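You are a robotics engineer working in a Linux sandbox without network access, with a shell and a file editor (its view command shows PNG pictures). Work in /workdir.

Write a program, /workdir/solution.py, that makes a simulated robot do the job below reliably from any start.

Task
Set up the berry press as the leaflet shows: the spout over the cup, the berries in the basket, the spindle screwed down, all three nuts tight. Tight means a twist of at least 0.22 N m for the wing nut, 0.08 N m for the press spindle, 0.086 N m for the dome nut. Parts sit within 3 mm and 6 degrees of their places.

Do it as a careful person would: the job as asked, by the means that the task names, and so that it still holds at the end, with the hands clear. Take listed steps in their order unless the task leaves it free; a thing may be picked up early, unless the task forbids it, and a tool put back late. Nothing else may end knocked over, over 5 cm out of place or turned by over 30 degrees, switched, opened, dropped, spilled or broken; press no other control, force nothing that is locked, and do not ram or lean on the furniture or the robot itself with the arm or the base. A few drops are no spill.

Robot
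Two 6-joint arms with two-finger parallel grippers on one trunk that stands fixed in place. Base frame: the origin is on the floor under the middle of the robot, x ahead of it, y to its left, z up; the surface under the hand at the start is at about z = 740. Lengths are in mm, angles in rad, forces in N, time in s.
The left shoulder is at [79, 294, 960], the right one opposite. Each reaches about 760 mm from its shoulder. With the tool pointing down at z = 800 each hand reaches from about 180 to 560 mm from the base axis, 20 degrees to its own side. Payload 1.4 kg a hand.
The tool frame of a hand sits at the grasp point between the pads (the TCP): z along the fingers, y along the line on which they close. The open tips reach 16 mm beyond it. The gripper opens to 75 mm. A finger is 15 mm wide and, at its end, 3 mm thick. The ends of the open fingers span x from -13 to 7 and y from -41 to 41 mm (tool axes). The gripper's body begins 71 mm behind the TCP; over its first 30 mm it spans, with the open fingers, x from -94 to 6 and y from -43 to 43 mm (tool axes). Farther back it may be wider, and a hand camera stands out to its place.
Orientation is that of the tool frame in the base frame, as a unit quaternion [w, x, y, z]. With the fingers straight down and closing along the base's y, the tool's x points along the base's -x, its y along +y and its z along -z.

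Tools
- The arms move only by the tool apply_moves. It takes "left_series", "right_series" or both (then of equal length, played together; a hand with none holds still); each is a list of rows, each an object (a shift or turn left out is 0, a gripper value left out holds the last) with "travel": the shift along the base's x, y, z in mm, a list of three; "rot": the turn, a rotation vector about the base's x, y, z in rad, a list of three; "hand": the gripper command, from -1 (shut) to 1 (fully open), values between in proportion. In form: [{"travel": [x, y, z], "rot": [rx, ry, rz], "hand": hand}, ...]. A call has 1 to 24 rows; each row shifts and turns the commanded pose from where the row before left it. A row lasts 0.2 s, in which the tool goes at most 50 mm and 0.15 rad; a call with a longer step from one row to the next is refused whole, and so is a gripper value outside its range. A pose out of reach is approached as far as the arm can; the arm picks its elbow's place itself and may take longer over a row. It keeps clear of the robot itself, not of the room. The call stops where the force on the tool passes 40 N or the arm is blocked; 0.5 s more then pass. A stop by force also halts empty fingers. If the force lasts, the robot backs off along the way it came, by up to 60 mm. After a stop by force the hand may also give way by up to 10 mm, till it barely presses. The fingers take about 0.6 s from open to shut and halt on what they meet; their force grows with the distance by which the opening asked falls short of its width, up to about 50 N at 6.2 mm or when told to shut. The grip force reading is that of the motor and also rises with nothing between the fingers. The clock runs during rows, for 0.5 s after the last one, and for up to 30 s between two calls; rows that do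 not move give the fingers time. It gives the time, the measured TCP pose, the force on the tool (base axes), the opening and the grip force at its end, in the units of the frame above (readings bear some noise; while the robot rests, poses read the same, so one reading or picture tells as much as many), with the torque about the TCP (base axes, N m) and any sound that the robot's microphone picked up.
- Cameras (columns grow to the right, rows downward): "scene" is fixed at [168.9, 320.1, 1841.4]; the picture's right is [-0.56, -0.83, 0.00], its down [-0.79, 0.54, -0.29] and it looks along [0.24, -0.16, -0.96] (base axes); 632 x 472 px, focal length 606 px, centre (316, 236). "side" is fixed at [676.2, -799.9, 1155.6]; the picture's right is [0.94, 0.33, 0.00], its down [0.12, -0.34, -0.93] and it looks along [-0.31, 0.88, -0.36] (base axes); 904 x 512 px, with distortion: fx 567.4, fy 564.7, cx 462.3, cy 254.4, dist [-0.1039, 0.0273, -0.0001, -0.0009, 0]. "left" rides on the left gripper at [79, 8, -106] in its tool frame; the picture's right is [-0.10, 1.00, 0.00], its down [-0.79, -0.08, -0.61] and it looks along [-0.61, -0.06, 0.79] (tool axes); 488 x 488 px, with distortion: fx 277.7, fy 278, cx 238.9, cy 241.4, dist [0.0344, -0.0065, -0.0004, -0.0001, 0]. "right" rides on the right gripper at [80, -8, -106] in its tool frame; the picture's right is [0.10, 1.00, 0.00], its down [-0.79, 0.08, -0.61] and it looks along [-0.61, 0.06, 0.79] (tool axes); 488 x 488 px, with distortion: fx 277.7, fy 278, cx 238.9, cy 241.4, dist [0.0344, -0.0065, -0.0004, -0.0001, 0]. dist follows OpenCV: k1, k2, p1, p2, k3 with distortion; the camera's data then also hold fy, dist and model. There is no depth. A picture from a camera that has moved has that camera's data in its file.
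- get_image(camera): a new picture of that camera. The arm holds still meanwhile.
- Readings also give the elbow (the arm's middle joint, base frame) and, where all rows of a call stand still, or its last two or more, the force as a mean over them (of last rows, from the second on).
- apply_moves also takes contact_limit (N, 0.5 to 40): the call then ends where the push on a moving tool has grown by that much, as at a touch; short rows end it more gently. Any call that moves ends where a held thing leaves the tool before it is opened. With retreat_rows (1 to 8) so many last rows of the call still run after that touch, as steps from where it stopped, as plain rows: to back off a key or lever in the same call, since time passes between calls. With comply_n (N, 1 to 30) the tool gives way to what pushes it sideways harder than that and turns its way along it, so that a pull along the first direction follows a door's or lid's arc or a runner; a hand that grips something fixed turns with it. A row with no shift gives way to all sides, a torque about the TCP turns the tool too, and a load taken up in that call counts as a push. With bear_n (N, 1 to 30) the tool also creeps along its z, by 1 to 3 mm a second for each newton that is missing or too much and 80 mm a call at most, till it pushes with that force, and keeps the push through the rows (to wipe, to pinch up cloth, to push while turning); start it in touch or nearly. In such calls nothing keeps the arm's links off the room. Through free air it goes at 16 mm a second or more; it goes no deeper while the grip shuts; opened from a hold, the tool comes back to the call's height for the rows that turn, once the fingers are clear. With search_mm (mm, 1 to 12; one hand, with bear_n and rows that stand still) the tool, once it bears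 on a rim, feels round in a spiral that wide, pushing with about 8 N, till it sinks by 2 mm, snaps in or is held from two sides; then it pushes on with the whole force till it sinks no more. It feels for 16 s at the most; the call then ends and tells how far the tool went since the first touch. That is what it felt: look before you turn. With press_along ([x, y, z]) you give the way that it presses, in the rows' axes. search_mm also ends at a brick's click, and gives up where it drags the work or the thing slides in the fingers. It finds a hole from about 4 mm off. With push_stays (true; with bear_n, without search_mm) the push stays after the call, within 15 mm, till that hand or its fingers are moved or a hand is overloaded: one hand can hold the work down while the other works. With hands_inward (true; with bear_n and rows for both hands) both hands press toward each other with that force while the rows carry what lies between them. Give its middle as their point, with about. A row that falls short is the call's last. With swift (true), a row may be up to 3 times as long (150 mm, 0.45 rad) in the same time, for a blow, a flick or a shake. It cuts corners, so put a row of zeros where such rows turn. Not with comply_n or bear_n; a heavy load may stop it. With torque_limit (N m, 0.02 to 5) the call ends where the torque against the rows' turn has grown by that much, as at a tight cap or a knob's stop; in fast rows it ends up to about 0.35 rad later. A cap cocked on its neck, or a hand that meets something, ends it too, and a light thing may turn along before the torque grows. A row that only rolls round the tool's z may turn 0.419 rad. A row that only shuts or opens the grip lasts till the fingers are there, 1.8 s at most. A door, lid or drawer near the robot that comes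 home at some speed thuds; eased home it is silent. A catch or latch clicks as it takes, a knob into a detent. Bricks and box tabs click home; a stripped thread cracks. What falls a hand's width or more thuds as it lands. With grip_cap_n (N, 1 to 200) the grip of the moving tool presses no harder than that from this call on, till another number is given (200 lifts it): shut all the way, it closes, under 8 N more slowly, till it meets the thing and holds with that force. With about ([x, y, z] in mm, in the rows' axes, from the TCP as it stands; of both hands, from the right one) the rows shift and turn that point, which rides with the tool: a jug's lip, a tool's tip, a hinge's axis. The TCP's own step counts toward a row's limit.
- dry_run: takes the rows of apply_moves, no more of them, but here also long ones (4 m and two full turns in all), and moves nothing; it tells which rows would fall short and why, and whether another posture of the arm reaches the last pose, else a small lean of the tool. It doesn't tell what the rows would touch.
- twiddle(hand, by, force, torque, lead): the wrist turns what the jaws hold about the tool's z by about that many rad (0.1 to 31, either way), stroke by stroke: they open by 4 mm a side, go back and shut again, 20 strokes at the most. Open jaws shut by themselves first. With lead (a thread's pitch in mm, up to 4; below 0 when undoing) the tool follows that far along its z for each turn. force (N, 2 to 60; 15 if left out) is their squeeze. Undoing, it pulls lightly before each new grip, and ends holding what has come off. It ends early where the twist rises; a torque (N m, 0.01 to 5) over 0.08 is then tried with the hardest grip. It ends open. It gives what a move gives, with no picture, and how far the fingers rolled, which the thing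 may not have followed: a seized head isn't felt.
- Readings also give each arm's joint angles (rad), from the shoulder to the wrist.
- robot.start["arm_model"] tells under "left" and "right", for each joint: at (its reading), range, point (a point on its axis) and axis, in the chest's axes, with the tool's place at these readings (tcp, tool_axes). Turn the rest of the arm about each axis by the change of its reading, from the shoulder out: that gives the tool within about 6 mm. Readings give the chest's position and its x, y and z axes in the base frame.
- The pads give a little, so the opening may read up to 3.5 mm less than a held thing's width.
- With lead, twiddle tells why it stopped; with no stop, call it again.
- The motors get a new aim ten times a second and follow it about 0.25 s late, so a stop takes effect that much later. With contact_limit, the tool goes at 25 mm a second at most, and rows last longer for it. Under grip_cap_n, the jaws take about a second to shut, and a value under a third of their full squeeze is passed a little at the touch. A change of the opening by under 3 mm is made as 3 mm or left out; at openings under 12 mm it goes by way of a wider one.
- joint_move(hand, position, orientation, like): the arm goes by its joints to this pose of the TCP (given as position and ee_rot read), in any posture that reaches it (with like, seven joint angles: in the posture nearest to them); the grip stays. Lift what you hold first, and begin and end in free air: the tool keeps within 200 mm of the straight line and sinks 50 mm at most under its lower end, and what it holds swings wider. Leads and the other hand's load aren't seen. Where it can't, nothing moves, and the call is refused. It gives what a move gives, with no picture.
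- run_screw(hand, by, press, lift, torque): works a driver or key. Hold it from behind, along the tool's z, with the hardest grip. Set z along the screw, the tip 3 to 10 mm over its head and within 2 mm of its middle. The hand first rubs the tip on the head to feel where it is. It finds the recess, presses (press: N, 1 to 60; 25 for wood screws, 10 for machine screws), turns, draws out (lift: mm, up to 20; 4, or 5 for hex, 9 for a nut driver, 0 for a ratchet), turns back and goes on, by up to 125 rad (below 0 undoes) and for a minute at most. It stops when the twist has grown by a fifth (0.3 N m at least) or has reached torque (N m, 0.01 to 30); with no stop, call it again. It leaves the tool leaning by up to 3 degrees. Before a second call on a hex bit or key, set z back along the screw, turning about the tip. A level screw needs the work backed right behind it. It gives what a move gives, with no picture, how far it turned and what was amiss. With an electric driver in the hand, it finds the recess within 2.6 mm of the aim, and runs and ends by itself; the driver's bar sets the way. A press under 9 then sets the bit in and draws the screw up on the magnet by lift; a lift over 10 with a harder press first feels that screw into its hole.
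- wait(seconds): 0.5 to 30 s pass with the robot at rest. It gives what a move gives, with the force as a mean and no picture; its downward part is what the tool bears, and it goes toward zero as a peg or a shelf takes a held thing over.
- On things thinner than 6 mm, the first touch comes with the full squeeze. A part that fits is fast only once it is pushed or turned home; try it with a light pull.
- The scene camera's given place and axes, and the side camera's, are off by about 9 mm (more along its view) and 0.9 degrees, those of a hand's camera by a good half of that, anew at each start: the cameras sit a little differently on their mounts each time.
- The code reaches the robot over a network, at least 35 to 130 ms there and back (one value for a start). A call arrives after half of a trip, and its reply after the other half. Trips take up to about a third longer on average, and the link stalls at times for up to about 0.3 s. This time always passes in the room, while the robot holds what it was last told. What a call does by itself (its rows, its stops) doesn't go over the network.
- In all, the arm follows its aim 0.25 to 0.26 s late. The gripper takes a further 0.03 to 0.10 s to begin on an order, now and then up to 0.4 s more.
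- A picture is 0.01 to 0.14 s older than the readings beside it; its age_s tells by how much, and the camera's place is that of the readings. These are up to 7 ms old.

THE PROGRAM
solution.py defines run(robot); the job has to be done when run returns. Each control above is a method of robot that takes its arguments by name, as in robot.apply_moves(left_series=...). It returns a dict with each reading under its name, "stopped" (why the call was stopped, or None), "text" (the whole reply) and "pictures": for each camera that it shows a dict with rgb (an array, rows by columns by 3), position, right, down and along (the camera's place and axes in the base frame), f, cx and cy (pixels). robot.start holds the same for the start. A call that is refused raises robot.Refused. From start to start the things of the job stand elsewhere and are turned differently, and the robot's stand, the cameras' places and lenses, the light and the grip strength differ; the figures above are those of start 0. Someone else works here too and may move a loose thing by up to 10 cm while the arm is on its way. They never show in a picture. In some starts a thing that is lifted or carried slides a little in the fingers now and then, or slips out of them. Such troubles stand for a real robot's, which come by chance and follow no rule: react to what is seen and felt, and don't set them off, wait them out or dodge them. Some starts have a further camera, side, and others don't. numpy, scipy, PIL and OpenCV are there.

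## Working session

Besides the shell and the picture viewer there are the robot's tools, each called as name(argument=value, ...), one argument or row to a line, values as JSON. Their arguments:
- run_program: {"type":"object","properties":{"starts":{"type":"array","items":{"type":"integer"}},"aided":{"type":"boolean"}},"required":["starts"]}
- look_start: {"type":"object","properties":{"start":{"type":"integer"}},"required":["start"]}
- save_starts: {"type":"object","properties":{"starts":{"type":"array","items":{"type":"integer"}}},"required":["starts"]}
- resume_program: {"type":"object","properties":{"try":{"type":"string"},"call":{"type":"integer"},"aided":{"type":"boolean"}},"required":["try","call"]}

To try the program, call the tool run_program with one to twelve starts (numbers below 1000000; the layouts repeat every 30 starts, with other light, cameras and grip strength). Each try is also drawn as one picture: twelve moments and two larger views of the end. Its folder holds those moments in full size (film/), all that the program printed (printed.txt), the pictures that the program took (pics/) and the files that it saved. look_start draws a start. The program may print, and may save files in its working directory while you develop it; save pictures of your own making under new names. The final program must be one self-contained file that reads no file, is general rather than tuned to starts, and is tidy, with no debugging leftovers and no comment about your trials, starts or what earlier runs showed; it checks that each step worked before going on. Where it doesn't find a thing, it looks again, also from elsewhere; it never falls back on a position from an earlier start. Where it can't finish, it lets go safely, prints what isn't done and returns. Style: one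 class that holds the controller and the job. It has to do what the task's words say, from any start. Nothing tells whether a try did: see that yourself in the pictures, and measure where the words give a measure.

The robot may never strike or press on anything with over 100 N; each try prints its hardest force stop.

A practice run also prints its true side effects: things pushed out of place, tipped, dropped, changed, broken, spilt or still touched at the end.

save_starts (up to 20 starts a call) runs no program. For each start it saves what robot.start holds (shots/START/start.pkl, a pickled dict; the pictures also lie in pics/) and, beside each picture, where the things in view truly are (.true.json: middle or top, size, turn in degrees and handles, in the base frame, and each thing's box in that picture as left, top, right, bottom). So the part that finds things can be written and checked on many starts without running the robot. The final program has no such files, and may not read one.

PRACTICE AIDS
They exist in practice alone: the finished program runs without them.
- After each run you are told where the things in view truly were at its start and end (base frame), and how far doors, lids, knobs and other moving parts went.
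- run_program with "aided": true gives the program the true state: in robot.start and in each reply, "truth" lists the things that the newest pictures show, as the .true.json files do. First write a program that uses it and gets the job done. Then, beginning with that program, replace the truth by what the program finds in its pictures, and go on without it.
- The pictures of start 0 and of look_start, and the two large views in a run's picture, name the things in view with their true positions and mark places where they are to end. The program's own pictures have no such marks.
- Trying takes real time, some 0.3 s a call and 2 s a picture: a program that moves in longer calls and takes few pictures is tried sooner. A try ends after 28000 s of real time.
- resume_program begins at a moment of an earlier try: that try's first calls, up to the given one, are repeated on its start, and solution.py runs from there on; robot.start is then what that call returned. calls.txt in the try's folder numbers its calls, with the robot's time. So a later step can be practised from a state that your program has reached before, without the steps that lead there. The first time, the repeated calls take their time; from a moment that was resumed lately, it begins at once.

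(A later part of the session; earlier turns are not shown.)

run_program(
  starts=[206,209,210,211,212,214,180,184,185,186,188,189],
  aided=true,
)

```text
start 206: the program ran to its end; ended at 389 s after 189 calls; force stops 0; side effects: none; picture: runs/079_start206/film.png
truly, at the start (base frame, mm): berry press frame middle [547.0, 159.0, 830.0], turned 91.0 degrees; enamel juice cup middle [302.0, 78.0, 757.0], turned -133.0 degrees; spouted juice pan middle [575.0, 572.0, 750.0], turned 168.0 degrees; grooved drain disc middle [381.0, 420.0, 745.0], turned -55.0 degrees; perforated press basket middle [489.0, 354.0, 774.0], turned 162.0 degrees; muslin berry parcel middle [444.0, 553.0, 761.0], turned -102.0 degrees; pressing plate middle [319.0, -79.0, 756.0], turned -100.0 degrees; press yoke middle [373.0, 70.0, 750.0], turned 89.0 degrees; cross handle middle [591.0, -126.0, 745.0], turned 7.0 degrees; wing nut middle [306.0, -147.0, 750.0], turned -111.0 degrees; wing nut middle [415.0, -123.0, 750.0], turned 33.0 degrees; press spindle middle [653.0, -216.0, 751.0], turned -43.0 degrees; dome nut middle [306.0, -16.0, 750.0], turned -19.0 degrees; spindle holder middle [495.0, -60.0, 753.0], turned -90.0 degrees
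truly, at the end (base frame, mm): berry press frame middle [487.0, 281.0, 830.0], turned 98.0 degrees; enamel juice cup middle [302.0, 78.0, 757.0], turned -133.0 degrees; spouted juice pan middle [470.0, 279.0, 802.0], turned 98.0 degrees; grooved drain disc middle [454.0, 276.0, 801.0], turned -76.0 degrees; perforated press basket middle [453.0, 276.0, 830.0], turned 171.0 degrees; muslin berry parcel middle [454.0, 277.0, 827.0], turned -138.0 degrees; pressing plate middle [454.0, 275.0, 864.0], turned -16.0 degrees; press yoke middle [373.0, 70.0, 750.0], turned 89.0 degrees; cross handle middle [591.0, -126.0, 745.0], turned 7.0 degrees; wing nut middle [306.0, -147.0, 750.0], turned -111.0 degrees; wing nut middle [415.0, -123.0, 750.0], turned 33.0 degrees; press spindle middle [653.0, -216.0, 751.0], turned -43.0 degrees; dome nut middle [306.0, -16.0, 750.0], turned -19.0 degrees; leaflet middle [766.0, 403.0, 873.0], turned -87.0 degrees; spindle holder middle [495.0, -60.0, 753.0], turned -90.0 degrees

start 209: the program ran to its end; ended at 561 s after 284 calls; force stops 0; side effects: none; picture: runs/079_start209/film.png
truly, at the start (base frame, mm): berry press frame middle [574.0, -6.0, 830.0], turned -99.0 degrees; enamel juice cup middle [591.0, 438.0, 757.0], turned 113.0 degrees; spouted juice pan middle [590.0, 205.0, 750.0], turned 14.0 degrees; grooved drain disc middle [442.0, 376.0, 745.0], turned 157.0 degrees; perforated press basket middle [688.0, 339.0, 774.0], turned 171.0 degrees; muslin berry parcel middle [535.0, 342.0, 761.0], turned -58.0 degrees; pressing plate middle [511.0, -431.0, 756.0], turned 132.0 degrees; press yoke middle [680.0, -281.0, 750.0], turned 84.0 degrees; cross handle middle [411.0, -248.0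, 745.0], turned -141.0 degrees; wing nut middle [406.0, -76.0, 750.0], turned 22.0 degrees; wing nut middle [514.0, -228.0, 750.0], turned -178.0 degrees; press spindle middle [727.0, 107.0, 751.0], turned 133.0 degrees; dome nut middle [522.0, -316.0, 750.0], turned -140.0 degrees; spindle holder middle [595.0, -210.0, 753.0], turned -90.0 degrees
truly, at the end (base frame, mm): berry press frame middle [417.0, 172.0, 830.0], turned -108.0 degrees; enamel juice cup middle [591.0, 438.0, 757.0], turned 113.0 degrees; spouted juice pan middle [434.0, 166.0, 802.0], turned -108.0 degrees; grooved drain disc middle [450.0, 161.0, 801.0], turned 130.0 degrees; perforated press basket middle [450.0, 160.0, 830.0], turned 142.0 degrees; muslin berry parcel middle [451.0, 161.0, 827.0], turned -73.0 degrees; pressing plate middle [450.0, 160.0, 864.0], turned -167.0 degrees; press yoke middle [680.0, -281.0, 750.0], turned 84.0 degrees; cross handle middle [411.0, -248.0, 745.0], turned -141.0 degrees; wing nut middle [406.0, -76.0, 750.0], turned 22.0 degrees; wing nut middle [514.0, -228.0, 750.0], turned -178.0 degrees; press spindle middle [727.0, 107.0, 751.0], turned 133.0 degrees; dome nut middle [522.0, -316.0, 750.0], turned -140.0 degrees; spindle holder middle [595.0, -210.0, 753.0], turned -90.0 degrees; leaflet middle [879.0, 220.0, 873.0], turned -90.0 degrees

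start 210: the program ran to its end; ended at 460 s after 223 calls; force stops 0; side effects: none; picture: runs/079_start210/film.png
truly, at the start (base frame, mm): berry press frame middle [458.0, 110.0, 830.0], turned -70.0 degrees; enamel juice cup middle [257.0, 281.0, 757.0], turned 73.0 degrees; spouted juice pan middle [501.0, 332.0, 750.0], turned 98.0 degrees; grooved drain disc middle [366.0, 301.0, 745.0], turned -105.0 degrees; perforated press basket middle [539.0, 494.0, 774.0], turned 32.0 degrees; muslin berry parcel middle [426.0, 480.0, 761.0], turned -101.0 degrees; pressing plate middle [277.0, 123.0, 756.0], turned 58.0 degrees; press yoke middle [358.0, -275.0, 750.0], turned 174.0 degrees; cross handle middle [319.0, -159.0, 745.0], turned 169.0 degrees; wing nut middle [378.0, -60.0, 750.0], turned -11.0 degrees; wing nut middle [517.0, -146.0, 750.0], turned 66.0 degrees; press spindle middle [555.0, -243.0, 751.0], turned -57.0 degrees; dome nut middle [359.0, -394.0, 750.0], turned 3.0 degrees; spindle holder middle [445.0, -110.0, 753.0], turned -90.0 degrees; leaflet middle [729.0, 320.0, 873.0], turned -90.0 degrees
truly, at the end (base frame, mm): berry press frame middle [391.0, 218.0, 830.0], turned -59.0 degrees; enamel juice cup middle [257.0, 281.0, 757.0], turned 73.0 degrees; spouted juice pan middle [407.0, 227.0, 802.0], turned -59.0 degrees; grooved drain disc middle [421.0, 235.0, 801.0], turned -88.0 degrees; perforated press basket middle [421.0, 234.0, 830.0], turned -44.0 degrees; muslin berry parcel middle [422.0, 234.0, 827.0], turned -144.0 degrees; pressing plate middle [420.0, 234.0, 864.0], turned 120.0 degrees; press yoke middle [358.0, -275.0, 750.0], turned 174.0 degrees; cross handle middle [319.0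, -159.0, 745.0], turned 169.0 degrees; wing nut middle [378.0, -60.0, 750.0], turned -11.0 degrees; wing nut middle [517.0, -146.0, 750.0], turned 66.0 degrees; press spindle middle [555.0, -243.0, 751.0], turned -57.0 degrees; dome nut middle [359.0, -394.0, 750.0], turned 3.0 degrees; leaflet middle [729.0, 320.0, 873.0], turned -90.0 degrees; spindle holder middle [445.0, -110.0, 753.0], turned -90.0 degrees

start 211: the program ran to its end; ended at 359 s after 155 calls; force stops 0; side effects: none; picture: runs/079_start211/film.png
truly, at the start (base frame, mm): berry press frame middle [388.0, 328.0, 830.0], turned -34.0 degrees; enamel juice cup middle [431.0, 530.0, 757.0], turned 21.0 degrees; spouted juice pan middle [210.0, 476.0, 750.0], turned -176.0 degrees; grooved drain disc middle [8.0, 528.0, 745.0], turned 61.0 degrees; perforated press basket middle [193.0, 705.0, 774.0], turned 21.0 degrees; muslin berry parcel middle [120.0, 571.0, 761.0], turned -9.0 degrees; pressing plate middle [346.0, 101.0, 756.0], turned -149.0 degrees; press yoke middle [684.0, 191.0, 750.0], turned -32.0 degrees; cross handle middle [599.0, 143.0, 745.0], turned -49.0 degrees; wing nut middle [787.0, 359.0, 750.0], turned 35.0 degrees; wing nut middle [477.0, 37.0, 750.0], turned -112.0 degrees; press spindle middle [630.0, 503.0, 751.0], turned 114.0 degrees; dome nut middle [616.0, -67.0, 750.0], turned -160.0 degrees; leaflet middle [430.0, 742.0, 873.0], turned -45.0 degrees
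truly, at the end (base frame, mm): berry press frame middle [388.0, 328.0, 830.0], turned -34.0 degrees; enamel juice cup middle [431.0, 530.0, 757.0], turned 21.0 degrees; spouted juice pan middle [397.0, 342.0, 802.0], turned -36.0 degrees; perforated press basket middle [407.0, 355.0, 830.0], turned -89.0 degrees; muslin berry parcel middle [404.0, 354.0, 827.0], turned -44.0 degrees; pressing plate middle [407.0, 355.0, 864.0], turned -111.0 degrees; press yoke middle [684.0, 191.0, 750.0], turned -32.0 degrees; cross handle middle [599.0, 143.0, 745.0], turned -49.0 degrees; wing nut middle [787.0, 359.0, 750.0], turned 35.0 degrees; wing nut middle [477.0, 37.0, 750.0], turned -112.0 degrees; press spindle middle [630.0, 503.0, 751.0], turned 114.0 degrees; dome nut middle [616.0, -67.0, 750.0], turned -160.0 degrees; spindle holder middle [534.0, 237.0, 753.0], turned -45.0 degrees; leaflet middle [430.0, 742.0, 873.0], turned -45.0 degrees

start 212: the program ran to its end; ended at 340 s after 148 calls; force stops 0; side effects: none; picture: runs/079_start212/film.png
truly, at the start (base frame, mm): berry press frame middle [371.0, 111.0, 830.0], turned -101.0 degrees; enamel juice cup middle [205.0, 83.0, 757.0], turned -124.0 degrees; spouted juice pan middle [459.0, 321.0, 750.0], turned -63.0 degrees; grooved drain disc middle [383.0, 641.0, 745.0], turned -137.0 degrees; perforated press basket middle [435.0, 497.0, 774.0], turned 37.0 degrees; muslin berry parcel middle [291.0, 440.0, 761.0], turned -57.0 degrees; pressing plate middle [260.0, -339.0, 756.0], turned -51.0 degrees; press yoke middle [563.0, -130.0, 750.0], turned 172.0 degrees; cross handle middle [387.0, -325.0, 745.0], turned 87.0 degrees; wing nut middle [353.0, -132.0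, 750.0], turned -68.0 degrees; wing nut middle [255.0, -107.0, 750.0], turned 120.0 degrees; press spindle middle [304.0, -206.0, 751.0], turned -58.0 degrees; dome nut middle [539.0, 5.0, 750.0], turned 69.0 degrees; spindle holder middle [395.0, -60.0, 753.0], turned -90.0 degrees; leaflet middle [675.0, 249.0, 873.0], turned -91.0 degrees
truly, at the end (base frame, mm): berry press frame middle [371.0, 111.0, 830.0], turned -101.0 degrees; enamel juice cup middle [205.0, 83.0, 757.0], turned -124.0 degrees; spouted juice pan middle [388.0, 108.0, 802.0], turned -103.0 degrees; grooved drain disc middle [403.0, 104.0, 801.0], turned 108.0 degrees; perforated press basket middle [403.0, 104.0, 830.0], turned -3.0 degrees; muslin berry parcel middle [403.0, 106.0, 827.0], turned -145.0 degrees; pressing plate middle [403.0, 103.0, 864.0], turned -76.0 degrees; press yoke middle [563.0, -130.0, 750.0], turned 172.0 degrees; cross handle middle [387.0, -325.0, 745.0], turned 87.0 degrees; wing nut middle [353.0, -132.0, 750.0], turned -68.0 degrees; wing nut middle [255.0, -107.0, 750.0], turned 120.0 degrees; press spindle middle [304.0, -206.0, 751.0], turned -58.0 degrees; dome nut middle [539.0, 5.0, 750.0], turned 69.0 degrees; spindle holder middle [395.0, -60.0, 753.0], turned -90.0 degrees; leaflet middle [675.0, 249.0, 873.0], turned -91.0 degrees

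start 214: the program ran to its end; ended at 408 s after 205 calls; force stops 0; side effects: none; picture: runs/079_start214/film.png
truly, at the start (base frame, mm): berry press frame middle [505.0, 56.0, 830.0], turned -102.0 degrees; enamel juice cup middle [302.0, 175.0, 757.0], turned 83.0 degrees; spouted juice pan middle [490.0, 283.0, 750.0], turned -2.0 degrees; grooved drain disc middle [534.0, 488.0, 745.0], turned 160.0 degrees; perforated press basket middle [376.0, 268.0, 774.0], turned -31.0 degrees; muslin berry parcel middle [423.0, 437.0, 761.0], turned -68.0 degrees; pressing plate middle [324.0, 39.0, 756.0], turned 138.0 degrees; press yoke middle [701.0, -91.0, 750.0], turned 63.0 degrees; cross handle middle [424.0, -381.0, 745.0], turned 86.0 degrees; wing nut middle [321.0, -105.0, 750.0], turned 95.0 degrees; wing nut middle [331.0, -58.0, 750.0], turned 0.0 degrees; press spindle middle [486.0, -234.0, 751.0], turned -112.0 degrees; dome nut middle [374.0, -145.0, 750.0], turned 107.0 degrees; spindle holder middle [495.0, -110.0, 753.0], turned -90.0 degrees
truly, at the end (base frame, mm): berry press frame middle [396.0, 263.0, 830.0], turned -75.0 degrees; enamel juice cup middle [302.0, 175.0, 757.0], turned 83.0 degrees; spouted juice pan middle [414.0, 266.0, 802.0], turned -75.0 degrees; grooved drain disc middle [429.0, 270.0, 801.0], turned 141.0 degrees; perforated press basket middle [429.0, 270.0, 830.0], turned -6.0 degrees; muslin berry parcel middle [427.0, 271.0, 827.0], turned -71.0 degrees; pressing plate middle [429.0, 270.0, 864.0], turned 178.0 degrees; press yoke middle [701.0, -91.0, 750.0], turned 63.0 degrees; cross handle middle [424.0, -381.0, 745.0], turned 86.0 degrees; wing nut middle [321.0, -105.0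, 750.0], turned 95.0 degrees; wing nut middle [331.0, -58.0, 750.0], turned 0.0 degrees; press spindle middle [486.0, -234.0, 751.0], turned -112.0 degrees; dome nut middle [374.0, -145.0, 750.0], turned 107.0 degrees; leaflet middle [757.0, 295.0, 873.0], turned -91.0 degrees; spindle holder middle [495.0, -110.0, 753.0], turned -90.0 degrees

start 180: the program ran to its end; ended at 610 s after 213 calls; force stops 0; side effects: none; picture: runs/079_start180/film.png
truly, at the start (base frame, mm): berry press frame middle [458.0, 109.0, 830.0], turned -70.0 degrees; enamel juice cup middle [258.0, 281.0, 757.0], turned 73.0 degrees; spouted juice pan middle [501.0, 332.0, 750.0], turned 98.0 degrees; grooved drain disc middle [366.0, 301.0, 745.0], turned -105.0 degrees; perforated press basket middle [539.0, 494.0, 774.0], turned 32.0 degrees; muslin berry parcel middle [426.0, 480.0, 761.0], turned -101.0 degrees; pressing plate middle [277.0, 123.0, 756.0], turned 58.0 degrees; press yoke middle [358.0, -275.0, 750.0], turned 174.0 degrees; cross handle middle [319.0, -159.0, 745.0], turned 169.0 degrees; wing nut middle [378.0, -60.0, 750.0], turned -11.0 degrees; wing nut middle [517.0, -146.0, 750.0], turned 66.0 degrees; press spindle middle [555.0, -243.0, 751.0], turned -57.0 degrees; dome nut middle [359.0, -394.0, 750.0], turned 3.0 degrees; spindle holder middle [445.0, -110.0, 753.0], turned -90.0 degrees
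truly, at the end (base frame, mm): berry press frame middle [384.0, 174.0, 830.0], turned -42.0 degrees; enamel juice cup middle [258.0, 281.0, 757.0], turned 73.0 degrees; spouted juice pan middle [397.0, 187.0, 802.0], turned -42.0 degrees; grooved drain disc middle [408.0, 199.0, 801.0], turned -69.0 degrees; perforated press basket middle [407.0, 199.0, 830.0], turned -27.0 degrees; muslin berry parcel middle [407.0, 198.0, 827.0], turned -127.0 degrees; pressing plate middle [408.0, 198.0, 864.0], turned 137.0 degrees; press yoke middle [358.0, -275.0, 750.0], turned 174.0 degrees; cross handle middle [319.0, -159.0, 745.0], turned 169.0 degrees; wing nut middle [378.0, -60.0, 750.0], turned -11.0 degrees; wing nut middle [517.0, -146.0, 750.0], turned 66.0 degrees; press spindle middle [555.0, -243.0, 751.0], turned -57.0 degrees; dome nut middle [359.0, -394.0, 750.0], turned 3.0 degrees; spindle holder middle [445.0, -110.0, 753.0], turned -90.0 degrees; leaflet middle [729.0, 320.0, 873.0], turned -90.0 degrees

start 184: the program ran to its end; ended at 443 s after 215 calls; force stops 0; side effects: none; picture: runs/079_start184/film.png
truly, at the start (base frame, mm): berry press frame middle [505.0, 56.0, 830.0], turned -102.0 degrees; enamel juice cup middle [302.0, 175.0, 757.0], turned 83.0 degrees; spouted juice pan middle [490.0, 283.0, 750.0], turned -2.0 degrees; grooved drain disc middle [534.0, 488.0, 745.0], turned 160.0 degrees; perforated press basket middle [376.0, 268.0, 774.0], turned -31.0 degrees; muslin berry parcel middle [423.0, 437.0, 761.0], turned -68.0 degrees; pressing plate middle [324.0, 39.0, 756.0], turned 138.0 degrees; press yoke middle [701.0, -91.0, 750.0], turned 63.0 degrees; cross handle middle [424.0, -381.0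, 745.0], turned 86.0 degrees; wing nut middle [321.0, -105.0, 750.0], turned 95.0 degrees; wing nut middle [331.0, -58.0, 750.0], turned 0.0 degrees; press spindle middle [486.0, -234.0, 751.0], turned -112.0 degrees; dome nut middle [374.0, -145.0, 750.0], turned 107.0 degrees; spindle holder middle [495.0, -110.0, 753.0], turned -90.0 degrees
truly, at the end (base frame, mm): berry press frame middle [384.0, 323.0, 830.0], turned -59.0 degrees; enamel juice cup middle [302.0, 175.0, 757.0], turned 83.0 degrees; spouted juice pan middle [400.0, 332.0, 802.0], turned -59.0 degrees; grooved drain disc middle [415.0, 340.0, 801.0], turned 158.0 degrees; perforated press basket middle [414.0, 340.0, 830.0], turned 9.0 degrees; muslin berry parcel middle [414.0, 339.0, 827.0], turned -55.0 degrees; pressing plate middle [414.0, 339.0, 864.0], turned -167.0 degrees; press yoke middle [701.0, -91.0, 750.0], turned 63.0 degrees; cross handle middle [424.0, -381.0, 745.0], turned 86.0 degrees; wing nut middle [321.0, -105.0, 750.0], turned 95.0 degrees; wing nut middle [331.0, -58.0, 750.0], turned 0.0 degrees; press spindle middle [486.0, -234.0, 751.0], turned -112.0 degrees; dome nut middle [374.0, -145.0, 750.0], turned 107.0 degrees; leaflet middle [757.0, 295.0, 873.0], turned -91.0 degrees

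start 185: the program ran to its end; ended at 666 s after 291 calls; force stops 0; side effects: none; picture: runs/079_start185/film.png
truly, at the start (base frame, mm): berry press frame middle [396.0, 73.0, 830.0], turned 22.0 degrees; enamel juice cup middle [252.0, 350.0, 757.0], turned -45.0 degrees; spouted juice pan middle [386.0, 298.0, 750.0], turned -99.0 degrees; grooved drain disc middle [209.0, 75.0, 745.0], turned -50.0 degrees; perforated press basket middle [449.0, 420.0, 774.0], turned 164.0 degrees; muslin berry parcel middle [398.0, 511.0, 761.0], turned -61.0 degrees; pressing plate middle [218.0, -265.0, 756.0], turned -132.0 degrees; press yoke middle [642.0, -202.0, 750.0], turned 20.0 degrees; cross handle middle [284.0, -158.0, 745.0], turned 113.0 degrees; wing nut middle [616.0, -68.0, 750.0], turned 72.0 degrees; wing nut middle [301.0, -400.0, 750.0], turned 69.0 degrees; press spindle middle [208.0, -16.0, 751.0], turned 133.0 degrees; dome nut middle [381.0, -276.0, 750.0], turned 105.0 degrees; spindle holder middle [395.0, -110.0, 753.0], turned -90.0 degrees
truly, at the end (base frame, mm): berry press frame middle [368.0, 100.0, 830.0], turned 12.0 degrees; enamel juice cup middle [252.0, 350.0, 757.0], turned -45.0 degrees; spouted juice pan middle [364.0, 117.0, 802.0], turned 11.0 degrees; grooved drain disc middle [361.0, 132.0, 801.0], turned -160.0 degrees; perforated press basket middle [360.0, 133.0, 830.0], turned 23.0 degrees; muslin berry parcel middle [360.0, 135.0, 827.0], turned -127.0 degrees; pressing plate middle [360.0, 133.0, 864.0], turned 153.0 degrees; press yoke middle [642.0, -202.0, 750.0], turned 20.0 degrees; cross handle middle [284.0, -158.0, 745.0], turned 113.0 degrees; wing nut middle [616.0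, -68.0, 750.0], turned 72.0 degrees; wing nut middle [301.0, -400.0, 750.0], turned 69.0 degrees; press spindle middle [208.0, -16.0, 751.0], turned 133.0 degrees; dome nut middle [381.0, -276.0, 750.0], turned 105.0 degrees; spindle holder middle [395.0, -110.0, 753.0], turned -90.0 degrees; leaflet middle [675.0, 336.0, 873.0], turned -90.0 degrees

start 186: the program ran to its end; ended at 541 s after 229 calls; force stops 0; side effects: none; picture: runs/079_start186/film.png
truly, at the start (base frame, mm): berry press frame middle [540.0, 31.0, 830.0], turned -15.0 degrees; enamel juice cup middle [501.0, 231.0, 757.0], turned -162.0 degrees; spouted juice pan middle [604.0, 267.0, 750.0], turned 0.0 degrees; grooved drain disc middle [630.0, 474.0, 745.0], turned 134.0 degrees; perforated press basket middle [368.0, 237.0, 774.0], turned 177.0 degrees; muslin berry parcel middle [396.0, 445.0, 761.0], turned -106.0 degrees; pressing plate middle [360.0, 128.0, 756.0], turned -177.0 degrees; press yoke middle [590.0, -251.0, 750.0], turned 90.0 degrees; cross handle middle [507.0, -271.0, 745.0], turned -170.0 degrees; wing nut middle [473.0, -461.0, 750.0], turned 138.0 degrees; wing nut middle [400.0, -217.0, 750.0], turned -62.0 degrees; press spindle middle [346.0, 4.0, 751.0], turned 176.0 degrees; dome nut middle [337.0, -101.0, 750.0], turned 64.0 degrees; spindle holder middle [495.0, -160.0, 753.0], turned -90.0 degrees
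truly, at the end (base frame, mm): berry press frame middle [380.0, 151.0, 830.0], turned -24.0 degrees; enamel juice cup middle [458.0, 374.0, 757.0], turned -154.0 degrees; spouted juice pan middle [388.0, 168.0, 802.0], turned -23.0 degrees; grooved drain disc middle [394.0, 182.0, 801.0], turned 20.0 degrees; perforated press basket middle [394.0, 182.0, 830.0], turned -154.0 degrees; muslin berry parcel middle [393.0, 184.0, 827.0], turned -175.0 degrees; pressing plate middle [393.0, 183.0, 864.0], turned 159.0 degrees; press yoke middle [590.0, -251.0, 750.0], turned 90.0 degrees; cross handle middle [507.0, -271.0, 745.0], turned -170.0 degrees; wing nut middle [473.0, -461.0, 750.0], turned 138.0 degrees; wing nut middle [400.0, -217.0, 750.0], turned -62.0 degrees; press spindle middle [346.0, 4.0, 751.0], turned 176.0 degrees; dome nut middle [337.0, -101.0, 750.0], turned 64.0 degrees; spindle holder middle [495.0, -160.0, 753.0], turned -90.0 degrees; leaflet middle [779.0, 270.0, 873.0], turned -90.0 degrees

start 188: the program ran to its end; ended at 393 s after 174 calls; force stops 0; side effects: none; picture: runs/079_start188/film.png
truly, at the start (base frame, mm): berry press frame middle [475.0, 14.0, 830.0], turned 23.0 degrees; enamel juice cup middle [382.0, 490.0, 757.0], turned 131.0 degrees; spouted juice pan middle [545.0, 244.0, 750.0], turned 7.0 degrees; grooved drain disc middle [421.0, 352.0, 745.0], turned -113.0 degrees; perforated press basket middle [664.0, 281.0, 774.0], turned 107.0 degrees; muslin berry parcel middle [544.0, 444.0, 761.0], turned -114.0 degrees; pressing plate middle [440.0, -248.0, 756.0], turned 106.0 degrees; press yoke middle [760.0, -146.0, 750.0], turned -12.0 degrees; cross handle middle [544.0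, -427.0, 745.0], turned -89.0 degrees; wing nut middle [631.0, -299.0, 750.0], turned 3.0 degrees; wing nut middle [476.0, -309.0, 750.0], turned -179.0 degrees; press spindle middle [681.0, 39.0, 751.0], turned -27.0 degrees; dome nut middle [345.0, -275.0, 750.0], turned -15.0 degrees; spindle holder middle [545.0, -160.0, 753.0], turned -90.0 degrees
truly, at the end (base frame, mm): berry press frame middle [443.0, 88.0, 830.0], turned 64.0 degrees; enamel juice cup middle [382.0, 490.0, 757.0], turned 131.0 degrees; spouted juice pan middle [428.0, 97.0, 802.0], turned 66.0 degrees; perforated press basket middle [413.0, 104.0, 830.0], turned 85.0 degrees; muslin berry parcel middle [411.0, 106.0, 827.0], turned -124.0 degrees; pressing plate middle [413.0, 105.0, 864.0], turned -173.0 degrees; press yoke middle [760.0, -146.0, 750.0], turned -12.0 degrees; cross handle middle [544.0, -427.0, 745.0], turned -89.0 degrees; wing nut middle [631.0, -299.0, 750.0], turned 3.0 degrees; wing nut middle [476.0, -309.0, 750.0], turned -179.0 degrees; press spindle middle [681.0, 39.0, 751.0], turned -27.0 degrees; dome nut middle [345.0, -275.0, 750.0], turned -15.0 degrees; spindle holder middle [545.0, -160.0, 753.0], turned -90.0 degrees; leaflet middle [829.0, 270.0, 873.0], turned -90.0 degrees

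start 189: the program ran to its end; ended at 588 s after 294 calls; force stops 0; side effects: none; picture: runs/079_start189/film.png
truly, at the start (base frame, mm): berry press frame middle [485.0, 87.0, 830.0], turned 174.0 degrees; enamel juice cup middle [349.0, 381.0, 757.0], turned -53.0 degrees; spouted juice pan middle [499.0, 321.0, 750.0], turned 27.0 degrees; grooved drain disc middle [315.0, 181.0, 745.0], turned -18.0 degrees; perforated press basket middle [347.0, 484.0, 774.0], turned -12.0 degrees; muslin berry parcel middle [505.0, 504.0, 761.0], turned -88.0 degrees; pressing plate middle [717.0, -59.0, 756.0], turned -99.0 degrees; press yoke middle [588.0, -315.0, 750.0], turned 59.0 degrees; cross handle middle [460.0, -289.0, 745.0], turned -5.0 degrees; wing nut middle [350.0, -60.0, 750.0], turned -79.0 degrees; wing nut middle [354.0, -251.0, 750.0], turned 165.0 degrees; press spindle middle [400.0, -99.0, 751.0], turned 159.0 degrees; dome nut middle [350.0, -169.0, 750.0], turned -107.0 degrees; spindle holder middle [495.0, -110.0, 753.0], turned -90.0 degrees
truly, at the end (base frame, mm): berry press frame middle [396.0, 185.0, 830.0], turned 127.0 degrees; enamel juice cup middle [349.0, 381.0, 757.0], turned -53.0 degrees; spouted juice pan middle [380.0, 174.0, 802.0], turned 128.0 degrees; perforated press basket middle [368.0, 165.0, 830.0], turned -77.0 degrees; pressing plate middle [368.0, 166.0, 864.0], turned -105.0 degrees; press yoke middle [588.0, -315.0, 750.0], turned 59.0 degrees; cross handle middle [460.0, -289.0, 745.0], turned -5.0 degrees; wing nut middle [350.0, -60.0, 750.0], turned -79.0 degrees; wing nut middle [354.0, -251.0, 750.0], turned 165.0 degrees; press spindle middle [400.0, -99.0, 751.0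], turned 159.0 degrees; dome nut middle [350.0, -169.0, 750.0], turned -107.0 degrees; spindle holder middle [495.0, -110.0, 753.0], turned -90.0 degrees; leaflet middle [735.0, 215.0, 873.0], turned -92.0 degrees
```

```bash
cd /workdir; for d in runs/079_start*; do echo "== $d"; grep -h "Trouble\|CRASH\|!!" $d/out.txt | cut -c1-160; awk '/CHECKPOINT square/{f=1} f' $d/out.txt | grep -v "^   see\|SQUARE\|vantage\|CHECKPOINT\|^END" | sed 's/ z \[.*//' | cut -c1-170; done
```

```text
== runs/079_start180
TRUE hover seen [ 2.1 -0.4] left pan [ 1.  -0.1] disc [1.3 0.1] basket [ 1.6 -0.9] plate [ 1.6 -0.9] berries [ 0.6 -1.1]
   way [-1.91  0.93  0.  ]
   land [ 0.28 -0.38  0.03]
   gripped 59.4 [-0.08  0.48  0.33  0.09  0.05  0.1 ]
TRUE gripped left pan [ 1.  -0.1] disc [1.3 0.1] basket [ 1.6 -0.9] plate [ 1.6 -0.9] berries [ 0.6 -1.1]
   creep [-1.91  0.93  0.  ] [0. 0. 0.]
   creep [-1.91  1.02  0.  ] [-0.36  0.17  0.  ]
   creep [-1.78 -0.03 -0.  ] [-0.71  0.36  0.  ]
   creep [-0.76 -0.2   0.  ] [-1.11  0.36  0.  ]
   creep [-0.57 -0.1   0.  ] [-1.5   0.26  0.  ]
   creep [-0.28 -0.02  0.  ] [-1.89  0.19  0.  ]
TRUE crept left pan [ 1.  -0.1] disc [1.3 0.1] basket [ 0.6 -1.1] plate [ 1.6 -0.9] berries [ 0.6 -1.1]
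TRUE hover seen [ 1.2 -0.4] left pan [ 1.  -0.1] disc [1.3 0.1] basket [ 0.6 -1.1] plate [ 1.6 -0.9] berries [ 0.6 -1.1]
   way [-1.07  0.71  0.  ]
   land [ 0.17  0.39 -0.08]
   gripped 59.3 [-0.05 -0.78  0.48  0.02 -0.09 -0.05]
TRUE gripped left pan [ 1.  -0.1] disc [1.3 0.1] basket [ 0.3 -0.2] plate [ 1.6 -0.9] berries [ 0.6 -1.1]
   creep [-1.07  0.71  0.  ] [0. 0. 0.]
   creep [-1.24 -0.05 -0.  ] [-0.33  0.22  0.  ]
   creep [-1.07  0.62  0.  ] [-0.73  0.21  0.  ]
   creep [-0.98  0.71  0.  ] [-1.08  0.4   0.  ]
   creep [-0.73 -0.13  0.  ] [-1.4   0.64  0.  ]
   creep [-0.45  0.24  0.  ] [-1.8   0.57  0.  ]
   creep [-0.35  0.14  0.  ] [-2.15  0.76  0.  ]
TRUE crept left pan [ 1.  -0.1] disc [1.3 0.1] basket [ 0.3 -0.2] plate [ 1.6 -0.9] berries [ 0.6 -1.1]
TRUE hover seen [ 0.9 -0.2] left pan [ 1.  -0.1] disc [1.3 0.1] basket [ 0.3 -0.2] plate [ 1.6 -0.9] berries [ 0.6 -1.1]
   way [-0.85  0.43  0.  ]
TRUE END left pan [ 1.  -0.1] disc [1.3 0.1] basket [ 0.3 -0.2] plate [ 1.6 -0.9] berries [ 0.6 -1.1]
== runs/079_start184
TRUE hover seen [ 1.9 -1.5] left pan [ 0.5 -0.3] disc [ 1.8 -0.7] basket [ 1.7 -1.7] plate [ 0.7 -1.6] berries [ 1.7 -1.7]
   way [-1.97  1.39  0.01]
   land [0.75 0.32 0.41]
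   gripped 59.4 [-0.65 -0.01 -0.39  0.09  0.16  0.02]
TRUE gripped left pan [ 0.5 -0.3] disc [ 1.8 -0.7] basket [ 1.8 -0.7] plate [ 0.7 -1.6] berries [ 1.7 -1.7]
   creep [-1.97  1.39  0.  ] [0. 0. 0.]
   creep [-1.91  0.35  0.  ] [-0.33  0.23  0.  ]
   creep [-1.72  0.13  0.  ] [-0.72  0.3   0.  ]
   creep [-1.53 -0.18 -0.  ] [-1.12  0.33  0.  ]
   creep [-0.84 -0.23  0.  ] [-1.52  0.28  0.  ]
   creep [-0.55 -0.24  0.  ] [-1.9   0.18  0.  ]
TRUE crept left pan [ 0.5 -0.3] disc [ 1.8 -0.7] basket [ 0.8 -0.6] plate [ 0.7 -1.6] berries [ 0.7 -1.6]
TRUE hover seen [ 0.7 -0.7] left pan [ 0.5 -0.3] disc [ 1.8 -0.7] basket [ 0.8 -0.6] plate [ 0.7 -1.6] berries [ 0.7 -1.6]
   way [-0.72  0.63  0.  ]
TRUE END left pan [ 0.5 -0.3] disc [ 1.8 -0.7] basket [ 0.8 -0.6] plate [ 0.7 -1.6] berries [ 0.7 -1.6]
== runs/079_start185
Trouble: the left arm fell short
   !! call 104 apply_moves stopped: stopped in row 1 (left hand): the held thing left the tool; the commanded pose is now the measured one
Trouble: the basket is not where it was
Trouble: the basket is not found standing
TRUE hover seen [ 1.  -1.5] left pan [ 0.3 -0.5] disc [ 0.7 -1.1] basket [ 1.2 -1.9] plate [ 0.3 -2.4] berries [-1.7  1.1]
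   way [-0.11  1.81 -0.  ]
   land [0.81 0.   0.27]
   gripped 58.5 [-0.71 -0.21  0.03  0.17  0.02  0.01]
TRUE gripped left pan [ 0.3 -0.5] disc [ 0.7 -1.1] basket [-0.7 -0.7] plate [-0.7 -0.7] berries [-1.7  1.1]
   creep [-0.11  1.81 -0.  ] [0. 0. 0.]
   creep [-0.61  0.89 -0.  ] [-0.02  0.4   0.  ]
   creep [-0.62  0.8  -0.  ] [-0.25  0.73  0.  ]
   creep [-0.62  0.59 -0.  ] [-0.49  1.05  0.  ]
   creep [-0.52  0.39 -0.  ] [-0.78  1.32  0.  ]
   creep [-0.32  0.39 -0.  ] [-1.1   1.56  0.  ]
   creep [-0.02  0.09  0.  ] [-1.35  1.87  0.  ]
TRUE crept left pan [ 0.3 -0.5] disc [ 0.7 -1.1] basket [-0.7 -0.7] plate [-0.7 -0.7] berries [-1.7  1.1]
TRUE hover seen [ 0.2 -0.4] left pan [ 0.3 -0.5] disc [ 0.7 -1.1] basket [-0.7 -0.7] plate [-0.7 -0.7] berries [-1.7  1.1]
   way [ 0.06  0.45 -0.  ]
TRUE END left pan [ 0.3 -0.5] disc [ 0.7 -1.1] basket [-0.7 -0.7] plate [-0.7 -0.7] berries [-1.7  1.1]
== runs/079_start186
   !! call 74 apply_moves stopped: stopped in row 7 (left hand): the held thing left the tool; the commanded pose is now the measured one
Trouble: the left arm was stopped: stopped in row 7 (left hand): the held thing left the tool; the commanded pose is now the measured one
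   !! call 216 apply_moves stopped: stopped in row 3 (right hand): the arm was blocked; the commanded pose is now the measured one
TRUE hover seen [0.4 0.1] left pan [0.2 0.8] disc [ 0.2 -0. ] basket [ 0.2 -0. ] plate [-1.1  0.6] berries [-1.4  1.6]
   way [-0.38  0.06  0.  ]
TRUE END left pan [0.2 0.8] disc [ 0.2 -0. ] basket [ 0.2 -0. ] plate [-1.1  0.6] berries [-1.4  1.6]
== runs/079_start188
TRUE hover seen [0.5 2.4] left pan [0.5 1. ] basket [0.3 2.6] plate [-0.5  2.1] berries [-2.8  2. ]
   way [-1.58 -1.83  0.  ]
   land [-0.32  0.62 -0.44]
   gripped 59.1 [ 0.14 -1.02  0.64  0.13  0.09 -0.09]
TRUE gripped left pan [0.5 1. ] basket [-0.   1.2] plate [-0.5  2.1] berries [-2.8  2. ]
   creep [-1.58 -1.83  0.  ] [0. 0. 0.]
   creep [-0.6  -0.84  0.  ] [-0.26 -0.3   0.  ]
   creep [-0.4  -0.54  0.  ] [-0.49 -0.63  0.  ]
   creep [-0.5  -0.34 -0.  ] [-0.73 -0.95  0.  ]
   creep [-0.31 -0.04  0.  ] [-1.07 -1.17  0.  ]
TRUE crept left pan [0.5 1. ] basket [-0.   1.2] plate [-0.5  2.1] berries [-2.8  2. ]
TRUE hover seen [0.7 0.7] left pan [0.5 1. ] basket [-0.   1.2] plate [-0.5  2.1] berries [-2.8  2. ]
   way [-0.91 -0.29  0.  ]
TRUE END left pan [0.5 1. ] basket [-0.   1.2] plate [-0.5  2.1] berries [-2.8  2. ]
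== runs/079_start189
Trouble: the pan does not sit right
TRUE hover seen [-1.6  0. ] left pan [-1.2 -0.9] basket [-2.3  0.6] plate [-2.8 -0.7]
   way [ 1.42 -0.7  -0.  ]
   land [-0.8  -0.79  0.31]
   gripped 59.0 [ 0.69  0.59 -0.1  -0.01  0.03  0.42]
TRUE gripped left pan [-1.2 -0.9] basket [-2.3  0.6] plate [-2.3  0.6]
   creep [ 1.42 -0.7  -0.  ] [0. 0. 0.]
   creep [ 1.42 -0.8   0.  ] [ 0.36 -0.18  0.  ]
   creep [ 1.13 -0.49  0.  ] [ 0.71 -0.37  0.  ]
   creep [ 0.83 -0.39 -0.  ] [ 1.07 -0.53  0.  ]
   creep [ 0.15  0.22 -0.  ] [ 1.44 -0.7   0.  ]
TRUE crept left pan [-1.2 -0.9] basket [-1.   0.1] plate [-1.4  1. ]
TRUE hover seen [0.2 0.6] left pan [-1.2 -0.9] basket [-1.   0.1] plate [-1.4  1. ]
   way [-0.42 -0.45  0.  ]
TRUE END left pan [-1.2 -0.9] basket [-1.   0.1] plate [-1.4  1. ]
== runs/079_start206
TRUE hover seen [ 1.8 -1. ] left pan [0.8 0.6] disc [ 1.7 -0.2] basket [ 1.7 -0.2] plate [ 1.7 -1.2] berries [1.6 0.8]
   way [-1.76  1.16  0.  ]
   land [ 0.18  0.33 -0.25]
   gripped 59.1 [-0.08 -0.23  0.25 -0.17 -0.02 -0.08]
TRUE gripped left pan [0.8 0.6] disc [ 1.7 -0.2] basket [ 1.7 -0.2] plate [ 1.7 -1.2] berries [1.6 0.8]
   creep [-1.76  1.16  0.  ] [0. 0. 0.]
   creep [-1.66 -0.32 -0.  ] [-0.33  0.22  0.  ]
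   creep [-1.36  0.17 -0.  ] [-0.73  0.14  0.  ]
   creep [-1.16  0.47 -0.  ] [-1.12  0.2   0.  ]
   creep [-0.76 -0.42 -0.  ] [-1.5   0.34  0.  ]
   creep [-0.16 -0.23  0.  ] [-1.85  0.15  0.  ]
TRUE crept left pan [0.8 0.6] disc [ 1.7 -0.2] basket [ 0.7 -0.2] plate [ 0.7 -1.2] berries [1.6 0.8]
TRUE hover seen [ 0.7 -0.8] left pan [0.8 0.6] disc [ 1.7 -0.2] basket [ 0.7 -0.2] plate [ 0.7 -1.2] berries [1.6 0.8]
   way [-0.66  0.81 -0.  ]
   land [ 0.32 -1.27  0.58]
   gripped 59.1 [-0.22  1.17 -0.29 -0.01  0.04  0.09]
TRUE gripped left pan [0.8 0.6] disc [ 1.7 -0.2] basket [ 0.7 -0.2] plate [ 0.7 -1.2] berries [1.6 0.8]
   creep [-0.66  0.81 -0.  ] [0. 0. 0.]
   creep [-0.66  0.62 -0.  ] [-0.25  0.31  0.  ]
   creep [-0.36  0.52 -0.  ] [-0.54  0.59  0.  ]
   creep [-0.26  0.22 -0.  ] [-0.77  0.91  0.  ]
TRUE crept left pan [0.8 0.6] disc [ 1.7 -0.2] basket [ 0.7 -0.2] plate [ 0.7 -1.2] berries [1.6 0.8]
TRUE hover seen [ 0.7 -0.7] left pan [0.8 0.6] disc [ 1.7 -0.2] basket [ 0.7 -0.2] plate [ 0.7 -1.2] berries [1.6 0.8]
   way [-0.69  0.79  0.  ]
   land [ 1.16  0.79 -0.12]
   gripped 59.1 [-1.36 -0.79  0.12 -0.06  0.14 -0.11]
TRUE gripped left pan [0.8 0.6] disc [ 1.7 -0.2] basket [ 0.7 -0.2] plate [ 0.7 -1.2] berries [1.6 0.8]
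   creep [-0.69  0.79  0.  ] [0. 0. 0.]
   creep [-0.69  0.3  -0.  ] [-0.26  0.3   0.  ]
   creep [-0.59  0.2  -0.  ] [-0.63  0.46  0.  ]
   creep [-0.39  0.29 -0.  ] [-1.01  0.59  0.  ]
   creep [-0.19  0.39 -0.  ] [-1.33  0.83  0.  ]
   creep [-0.09 -0.69  0.  ] [-1.5   1.19  0.  ]
TRUE crept left pan [0.8 0.6] disc [ 0.7 -0.2] basket [-0.3 -0.3] plate [ 0.7 -1.2] berries [0.6 0.8]
TRUE END left pan [0.8 0.6] disc [ 0.7 -0.2] basket [-0.3 -0.3] plate [ 0.7 -1.2] berries [0.6 0.8]
== runs/079_start209
Trouble: the basket is not where it was
TRUE hover seen [ 1.2 -1.2] left pan [ 0.  -0.5] disc [ 0.8 -0.2] basket [ 1.1 -1.2] plate [ 1.5 -2.1] berries [2.7 0.4]
   way [-0.73  1.53 -0.  ]
   land [-0.81 -0.16 -0.42]
   gripped 59.4 [0.91 0.26 0.81 0.15 0.08 0.2 ]
TRUE gripped left pan [ 0.  -0.5] disc [ 0.8 -0.2] basket [ 1.1 -1.2] plate [ 1.1 -1.2] berries [2.7 0.4]
   creep [-0.73  1.53 -0.  ] [0. 0. 0.]
   creep [-1.19  0.25  0.  ] [-0.17  0.36  0.  ]
   creep [-1.    0.45  0.  ] [-0.56  0.44  0.  ]
   creep [-0.99  0.15  0.  ] [-0.93  0.61  0.  ]
   creep [-0.89  0.25  0.  ] [-1.32  0.67  0.  ]
   creep [-0.6   0.55 -0.  ] [-1.71  0.78  0.  ]
   creep [-0.29  0.16  0.  ] [-2.    1.05  0.  ]
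TRUE crept left pan [ 0.  -0.5] disc [ 0.8 -0.2] basket [ 1.1 -1.2] plate [ 1.1 -1.2] berries [2.7 0.4]
TRUE hover seen [ 0.9 -0.8] left pan [ 0.  -0.5] disc [ 0.8 -0.2] basket [ 1.1 -1.2] plate [ 1.1 -1.2] berries [2.7 0.4]
   way [-0.57  1.04 -0.  ]
   land [ 1.29 -0.32  0.55]
   gripped 59.4 [-1.47 -0.17 -0.66  0.    0.09  0.33]
TRUE gripped left pan [ 0.  -0.5] disc [ 0.8 -0.2] basket [ 1.1 -1.2] plate [ 1.1 -1.2] berries [2.7 0.4]
   creep [-0.57  1.04 -0.  ] [0. 0. 0.]
   creep [-0.67  0.85 -0.  ] [-0.19  0.35  0.  ]
   creep [-0.74  0.05 -0.  ] [-0.44  0.66  0.  ]
   creep [-0.93 -0.35  0.  ] [-0.84  0.69  0.  ]
TRUE crept left pan [ 0.  -0.5] disc [ 0.8 -0.2] basket [ 1.1 -1.2] plate [ 1.1 -1.2] berries [1.7 0.1]
TRUE hover seen [ 0.8 -1. ] left pan [ 0.  -0.5] disc [ 0.8 -0.2] basket [ 1.1 -1.2] plate [ 1.1 -1.2] berries [1.7 0.1]
   way [-0.4   1.18 -0.  ]
   land [-0.53 -0.29 -0.38]
   gripped 59.4 [ 0.72  0.58  0.78  0.15 -0.02  0.08]
TRUE gripped left pan [ 0.  -0.5] disc [ 0.8 -0.2] basket [ 1.1 -1.2] plate [ 1.1 -1.2] berries [1.7 0.1]
   creep [-0.4   1.18 -0.  ] [0. 0. 0.]
   creep [-0.49  0.79  0.  ] [-0.13  0.38  0.  ]
   creep [-0.49  0.69  0.  ] [-0.34  0.72  0.  ]
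   creep [-0.38  0.3  -0.  ] [-0.57  1.04  0.  ]
   creep [-0.37 -0.   -0.  ] [-0.88  1.29  0.  ]
TRUE crept left pan [ 0.  -0.5] disc [ 0.8 -0.2] basket [ 1.1 -1.2] plate [ 1.1 -1.2] berries [1.7 0.1]
TRUE END left pan [ 0.  -0.5] disc [ 0.8 -0.2] basket [ 1.1 -1.2] plate [ 1.1 -1.2] berries [1.7 0.1]
== runs/079_start210
Trouble: the pan does not sit right
TRUE hover seen [ 2.1 -1. ] left pan [ 0.6 -0.2] disc [ 0.9 -0.4] basket [ 1.1 -1.3] plate [ 0.9 -0.4] berries [ 3.1 -1. ]
   way [-1.91  1.37  0.  ]
   land [ 0.05 -0.19 -0.41]
   gripped 58.9 [0.02 0.86 0.7  0.03 0.27 0.06]
TRUE gripped left pan [ 0.6 -0.2] disc [ 0.9 -0.4] basket [ 1.1 -1.3] plate [ 0.9 -0.4] berries [ 3.1 -1. ]
   creep [-1.91  1.37  0.  ] [0. 0. 0.]
   creep [-2.07  0.4  -0.  ] [-0.33  0.23  0.  ]
   creep [-1.96  0.32 -0.  ] [-0.72  0.31  0.  ]
   creep [-1.75  0.03 -0.  ] [-1.11  0.37  0.  ]
   creep [-1.55  0.13  0.  ] [-1.51  0.38  0.  ]
   creep [-0.78  0.81  0.  ] [-1.91  0.41  0.  ]
   creep [0.24 0.15 0.  ] [-2.19  0.7   0.  ]
TRUE crept left pan [ 0.6 -0.2] disc [ 0.9 -0.4] basket [-0.1 -0.5] plate [ 0.1 -1.5] berries [ 2.1 -1.2]
TRUE hover seen [ 0.9 -0.7] left pan [ 0.6 -0.2] disc [ 0.9 -0.4] basket [-0.1 -0.5] plate [ 0.1 -1.5] berries [ 2.1 -1.2]
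   way [-0.77  0.85  0.  ]
   land [-0.58  0.57  0.95]
   gripped 58.9 [ 0.58 -0.56 -0.67 -0.03 -0.19 -0.06]
TRUE gripped left pan [ 0.6 -0.2] disc [ 0.9 -0.4] basket [ 0.1 -1.5] plate [ 0.1 -1.5] berries [ 2.1 -1.2]
   creep [-0.77  0.85  0.  ] [0. 0. 0.]
   creep [-0.83  0.08  0.  ] [-0.27  0.3   0.  ]
   creep [-0.84 -0.02  0.  ] [-0.67  0.34  0.  ]
   creep [-0.55  0.36  0.  ] [-1.07  0.33  0.  ]
   creep [-0.14 -0.01  0.  ] [-1.4   0.55  0.  ]
TRUE crept left pan [ 0.6 -0.2] disc [ 0.9 -0.4] basket [ 0.1 -1.5] plate [ 0.1 -1.5] berries [ 2.1 -1.2]
TRUE hover seen [ 1.2 -1. ] left pan [ 0.6 -0.2] disc [ 0.9 -0.4] basket [ 0.1 -1.5] plate [ 0.1 -1.5] berries [ 2.1 -1.2]
   way [-1.06  1.21  0.  ]
   land [-1.14  0.59 -0.44]
   gripped 58.9 [ 1.44 -0.58  0.22  0.13  0.18 -0.1 ]
TRUE gripped left pan [ 0.6 -0.2] disc [ 0.9 -0.4] basket [ 1.1 -1.3] plate [ 0.1 -1.5] berries [ 2.1 -1.2]
   creep [-1.06  1.21  0.  ] [0. 0. 0.]
   creep [-1.14  0.93  0.  ] [-0.26  0.3   0.  ]
   creep [-0.91 -0.04 -0.  ] [-0.57  0.55  0.  ]
   creep [-0.91 -0.34 -0.  ] [-0.97  0.54  0.  ]
TRUE crept left pan [ 0.6 -0.2] disc [ 0.9 -0.4] basket [ 1.1 -1.3] plate [ 0.1 -1.5] berries [ 2.1 -1.2]
TRUE END left pan [ 0.6 -0.2] disc [ 0.9 -0.4] basket [ 1.1 -1.3] plate [ 0.1 -1.5] berries [ 2.1 -1.2]
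== runs/079_start211
   hunt 0.59 0.60
   hunt 0.59 0.59
TRUE hover seen [-1.4 -0.6] left pan [-0.8 -1.1] basket [-1.2 -1. ] plate [-1.2 -1. ] berries [-4.3 -1.5]
   way [ 1.26  0.82 -0.  ]
   land [0.16 0.2  0.28]
   gripped 59.2 [-0.05 -0.28  0.12 -0.04 -0.05 -0.2 ]
TRUE gripped left pan [-0.8 -1.1] basket [-1.2 -1. ] plate [-1.2 -1. ] berries [-4.3 -1.5]
   creep [ 1.26  0.82 -0.  ] [0. 0. 0.]
   creep [1.26 0.72 0.  ] [0.34 0.22 0.  ]
   creep [1.16 0.42 0.  ] [0.68 0.42 0.  ]
   creep [ 0.75 -0.05 -0.  ] [1.06 0.55 0.  ]
   creep [ 0.55 -0.05 -0.  ] [1.46 0.52 0.  ]
   creep [-0.66 -0.03 -0.  ] [1.86 0.48 0.  ]
TRUE crept left pan [-0.8 -1.1] basket [-0.2 -1.2] plate [-0.2 -1.2] berries [-3.3 -1.7]
   hunt 0.59 0.59
TRUE hover seen [ 0.1 -0.5] left pan [-0.8 -1.1] basket [-0.2 -1.2] plate [-0.2 -1.2] berries [-3.3 -1.7]
   way [-0.23  0.52 -0.  ]
TRUE END left pan [-0.8 -1.1] basket [-0.2 -1.2] plate [-0.2 -1.2] berries [-3.3 -1.7]
== runs/079_start212
TRUE hover seen [-0.5 -1.2] left pan [-0.6 -0.5] disc [-0.9 -1.1] basket [-0.4 -2. ] plate [-0.4 -2. ] berries [-1.9  0.6]
   way [ 1.01  0.82 -0.  ]
   land [-0.94 -0.74  0.31]
   gripped 58.8 [ 1.05  1.04 -0.   -0.   -0.07  0.3 ]
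TRUE gripped left pan [-0.6 -0.5] disc [-0.9 -1.1] basket [-0.9 -1.1] plate [-0.4 -2. ] berries [-1.9  0.6]
   creep [ 1.01  0.82 -0.  ] [0. 0. 0.]
   creep [0.9  0.52 0.  ] [0.31 0.25 0.  ]
   creep [0.7  0.22 0.  ] [0.66 0.45 0.  ]
   creep [0.5  0.12 0.  ] [1.04 0.58 0.  ]
   creep [ 0.1  -0.38  0.  ] [1.43 0.67 0.  ]
TRUE crept left pan [-0.6 -0.5] disc [-0.9 -1.1] basket [-0.9 -1.1] plate [-0.4 -2. ] berries [-1.9  0.6]
TRUE hover seen [-0.4 -0.6] left pan [-0.6 -0.5] disc [-0.9 -1.1] basket [-0.9 -1.1] plate [-0.4 -2. ] berries [-1.9  0.6]
   way [0.61 0.31 0.  ]
TRUE END left pan [-0.6 -0.5] disc [-0.9 -1.1] basket [-0.9 -1.1] plate [-0.4 -2. ] berries [-1.9  0.6]
== runs/079_start214
TRUE hover seen [ 0.7 -2.6] left pan [ 0.7 -1.6] disc [ 0.3 -1.8] basket [ 0.4 -2.8] plate [ 0.4 -3.8] berries [-1.8 -0.9]
   way [-0.45  2.68  0.01]
   land [-0.26  0.69  0.99]
   gripped 59.2 [ 0.57 -0.28 -0.9  -0.18 -0.05 -0.01]
TRUE gripped left pan [ 0.7 -1.6] disc [ 0.3 -1.8] basket [ 0.4 -2.8] plate [ 0.3 -1.8] berries [-1.8 -0.9]
   creep [-0.45  2.68  0.  ] [0. 0. 0.]
   creep [-0.67  2.15 -0.  ] [-0.07  0.39  0.  ]
   creep [-0.68  1.84 -0.  ] [-0.19  0.78  0.  ]
   creep [-0.53  0.81  0.  ] [-0.32  1.15  0.  ]
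   creep [-0.55  0.39  0.  ] [-0.54  1.49  0.  ]
   creep [-0.66  0.2   0.  ] [-0.87  1.72  0.  ]
TRUE crept left pan [ 0.7 -1.6] disc [ 0.3 -1.8] basket [ 0.2 -0.8] plate [ 0.3 -1.8] berries [-1.8 -0.9]
TRUE hover seen [ 0.4 -0.8] left pan [ 0.7 -1.6] disc [ 0.3 -1.8] basket [ 0.3 -1.8] plate [ 0.3 -1.8] berries [-1.8 -0.9]
   way [-0.35  0.87  0.01]
TRUE END left pan [ 0.7 -1.6] disc [ 0.3 -1.8] basket [ 0.3 -1.8] plate [ 0.3 -1.8] berries [-1.8 -0.9]
```

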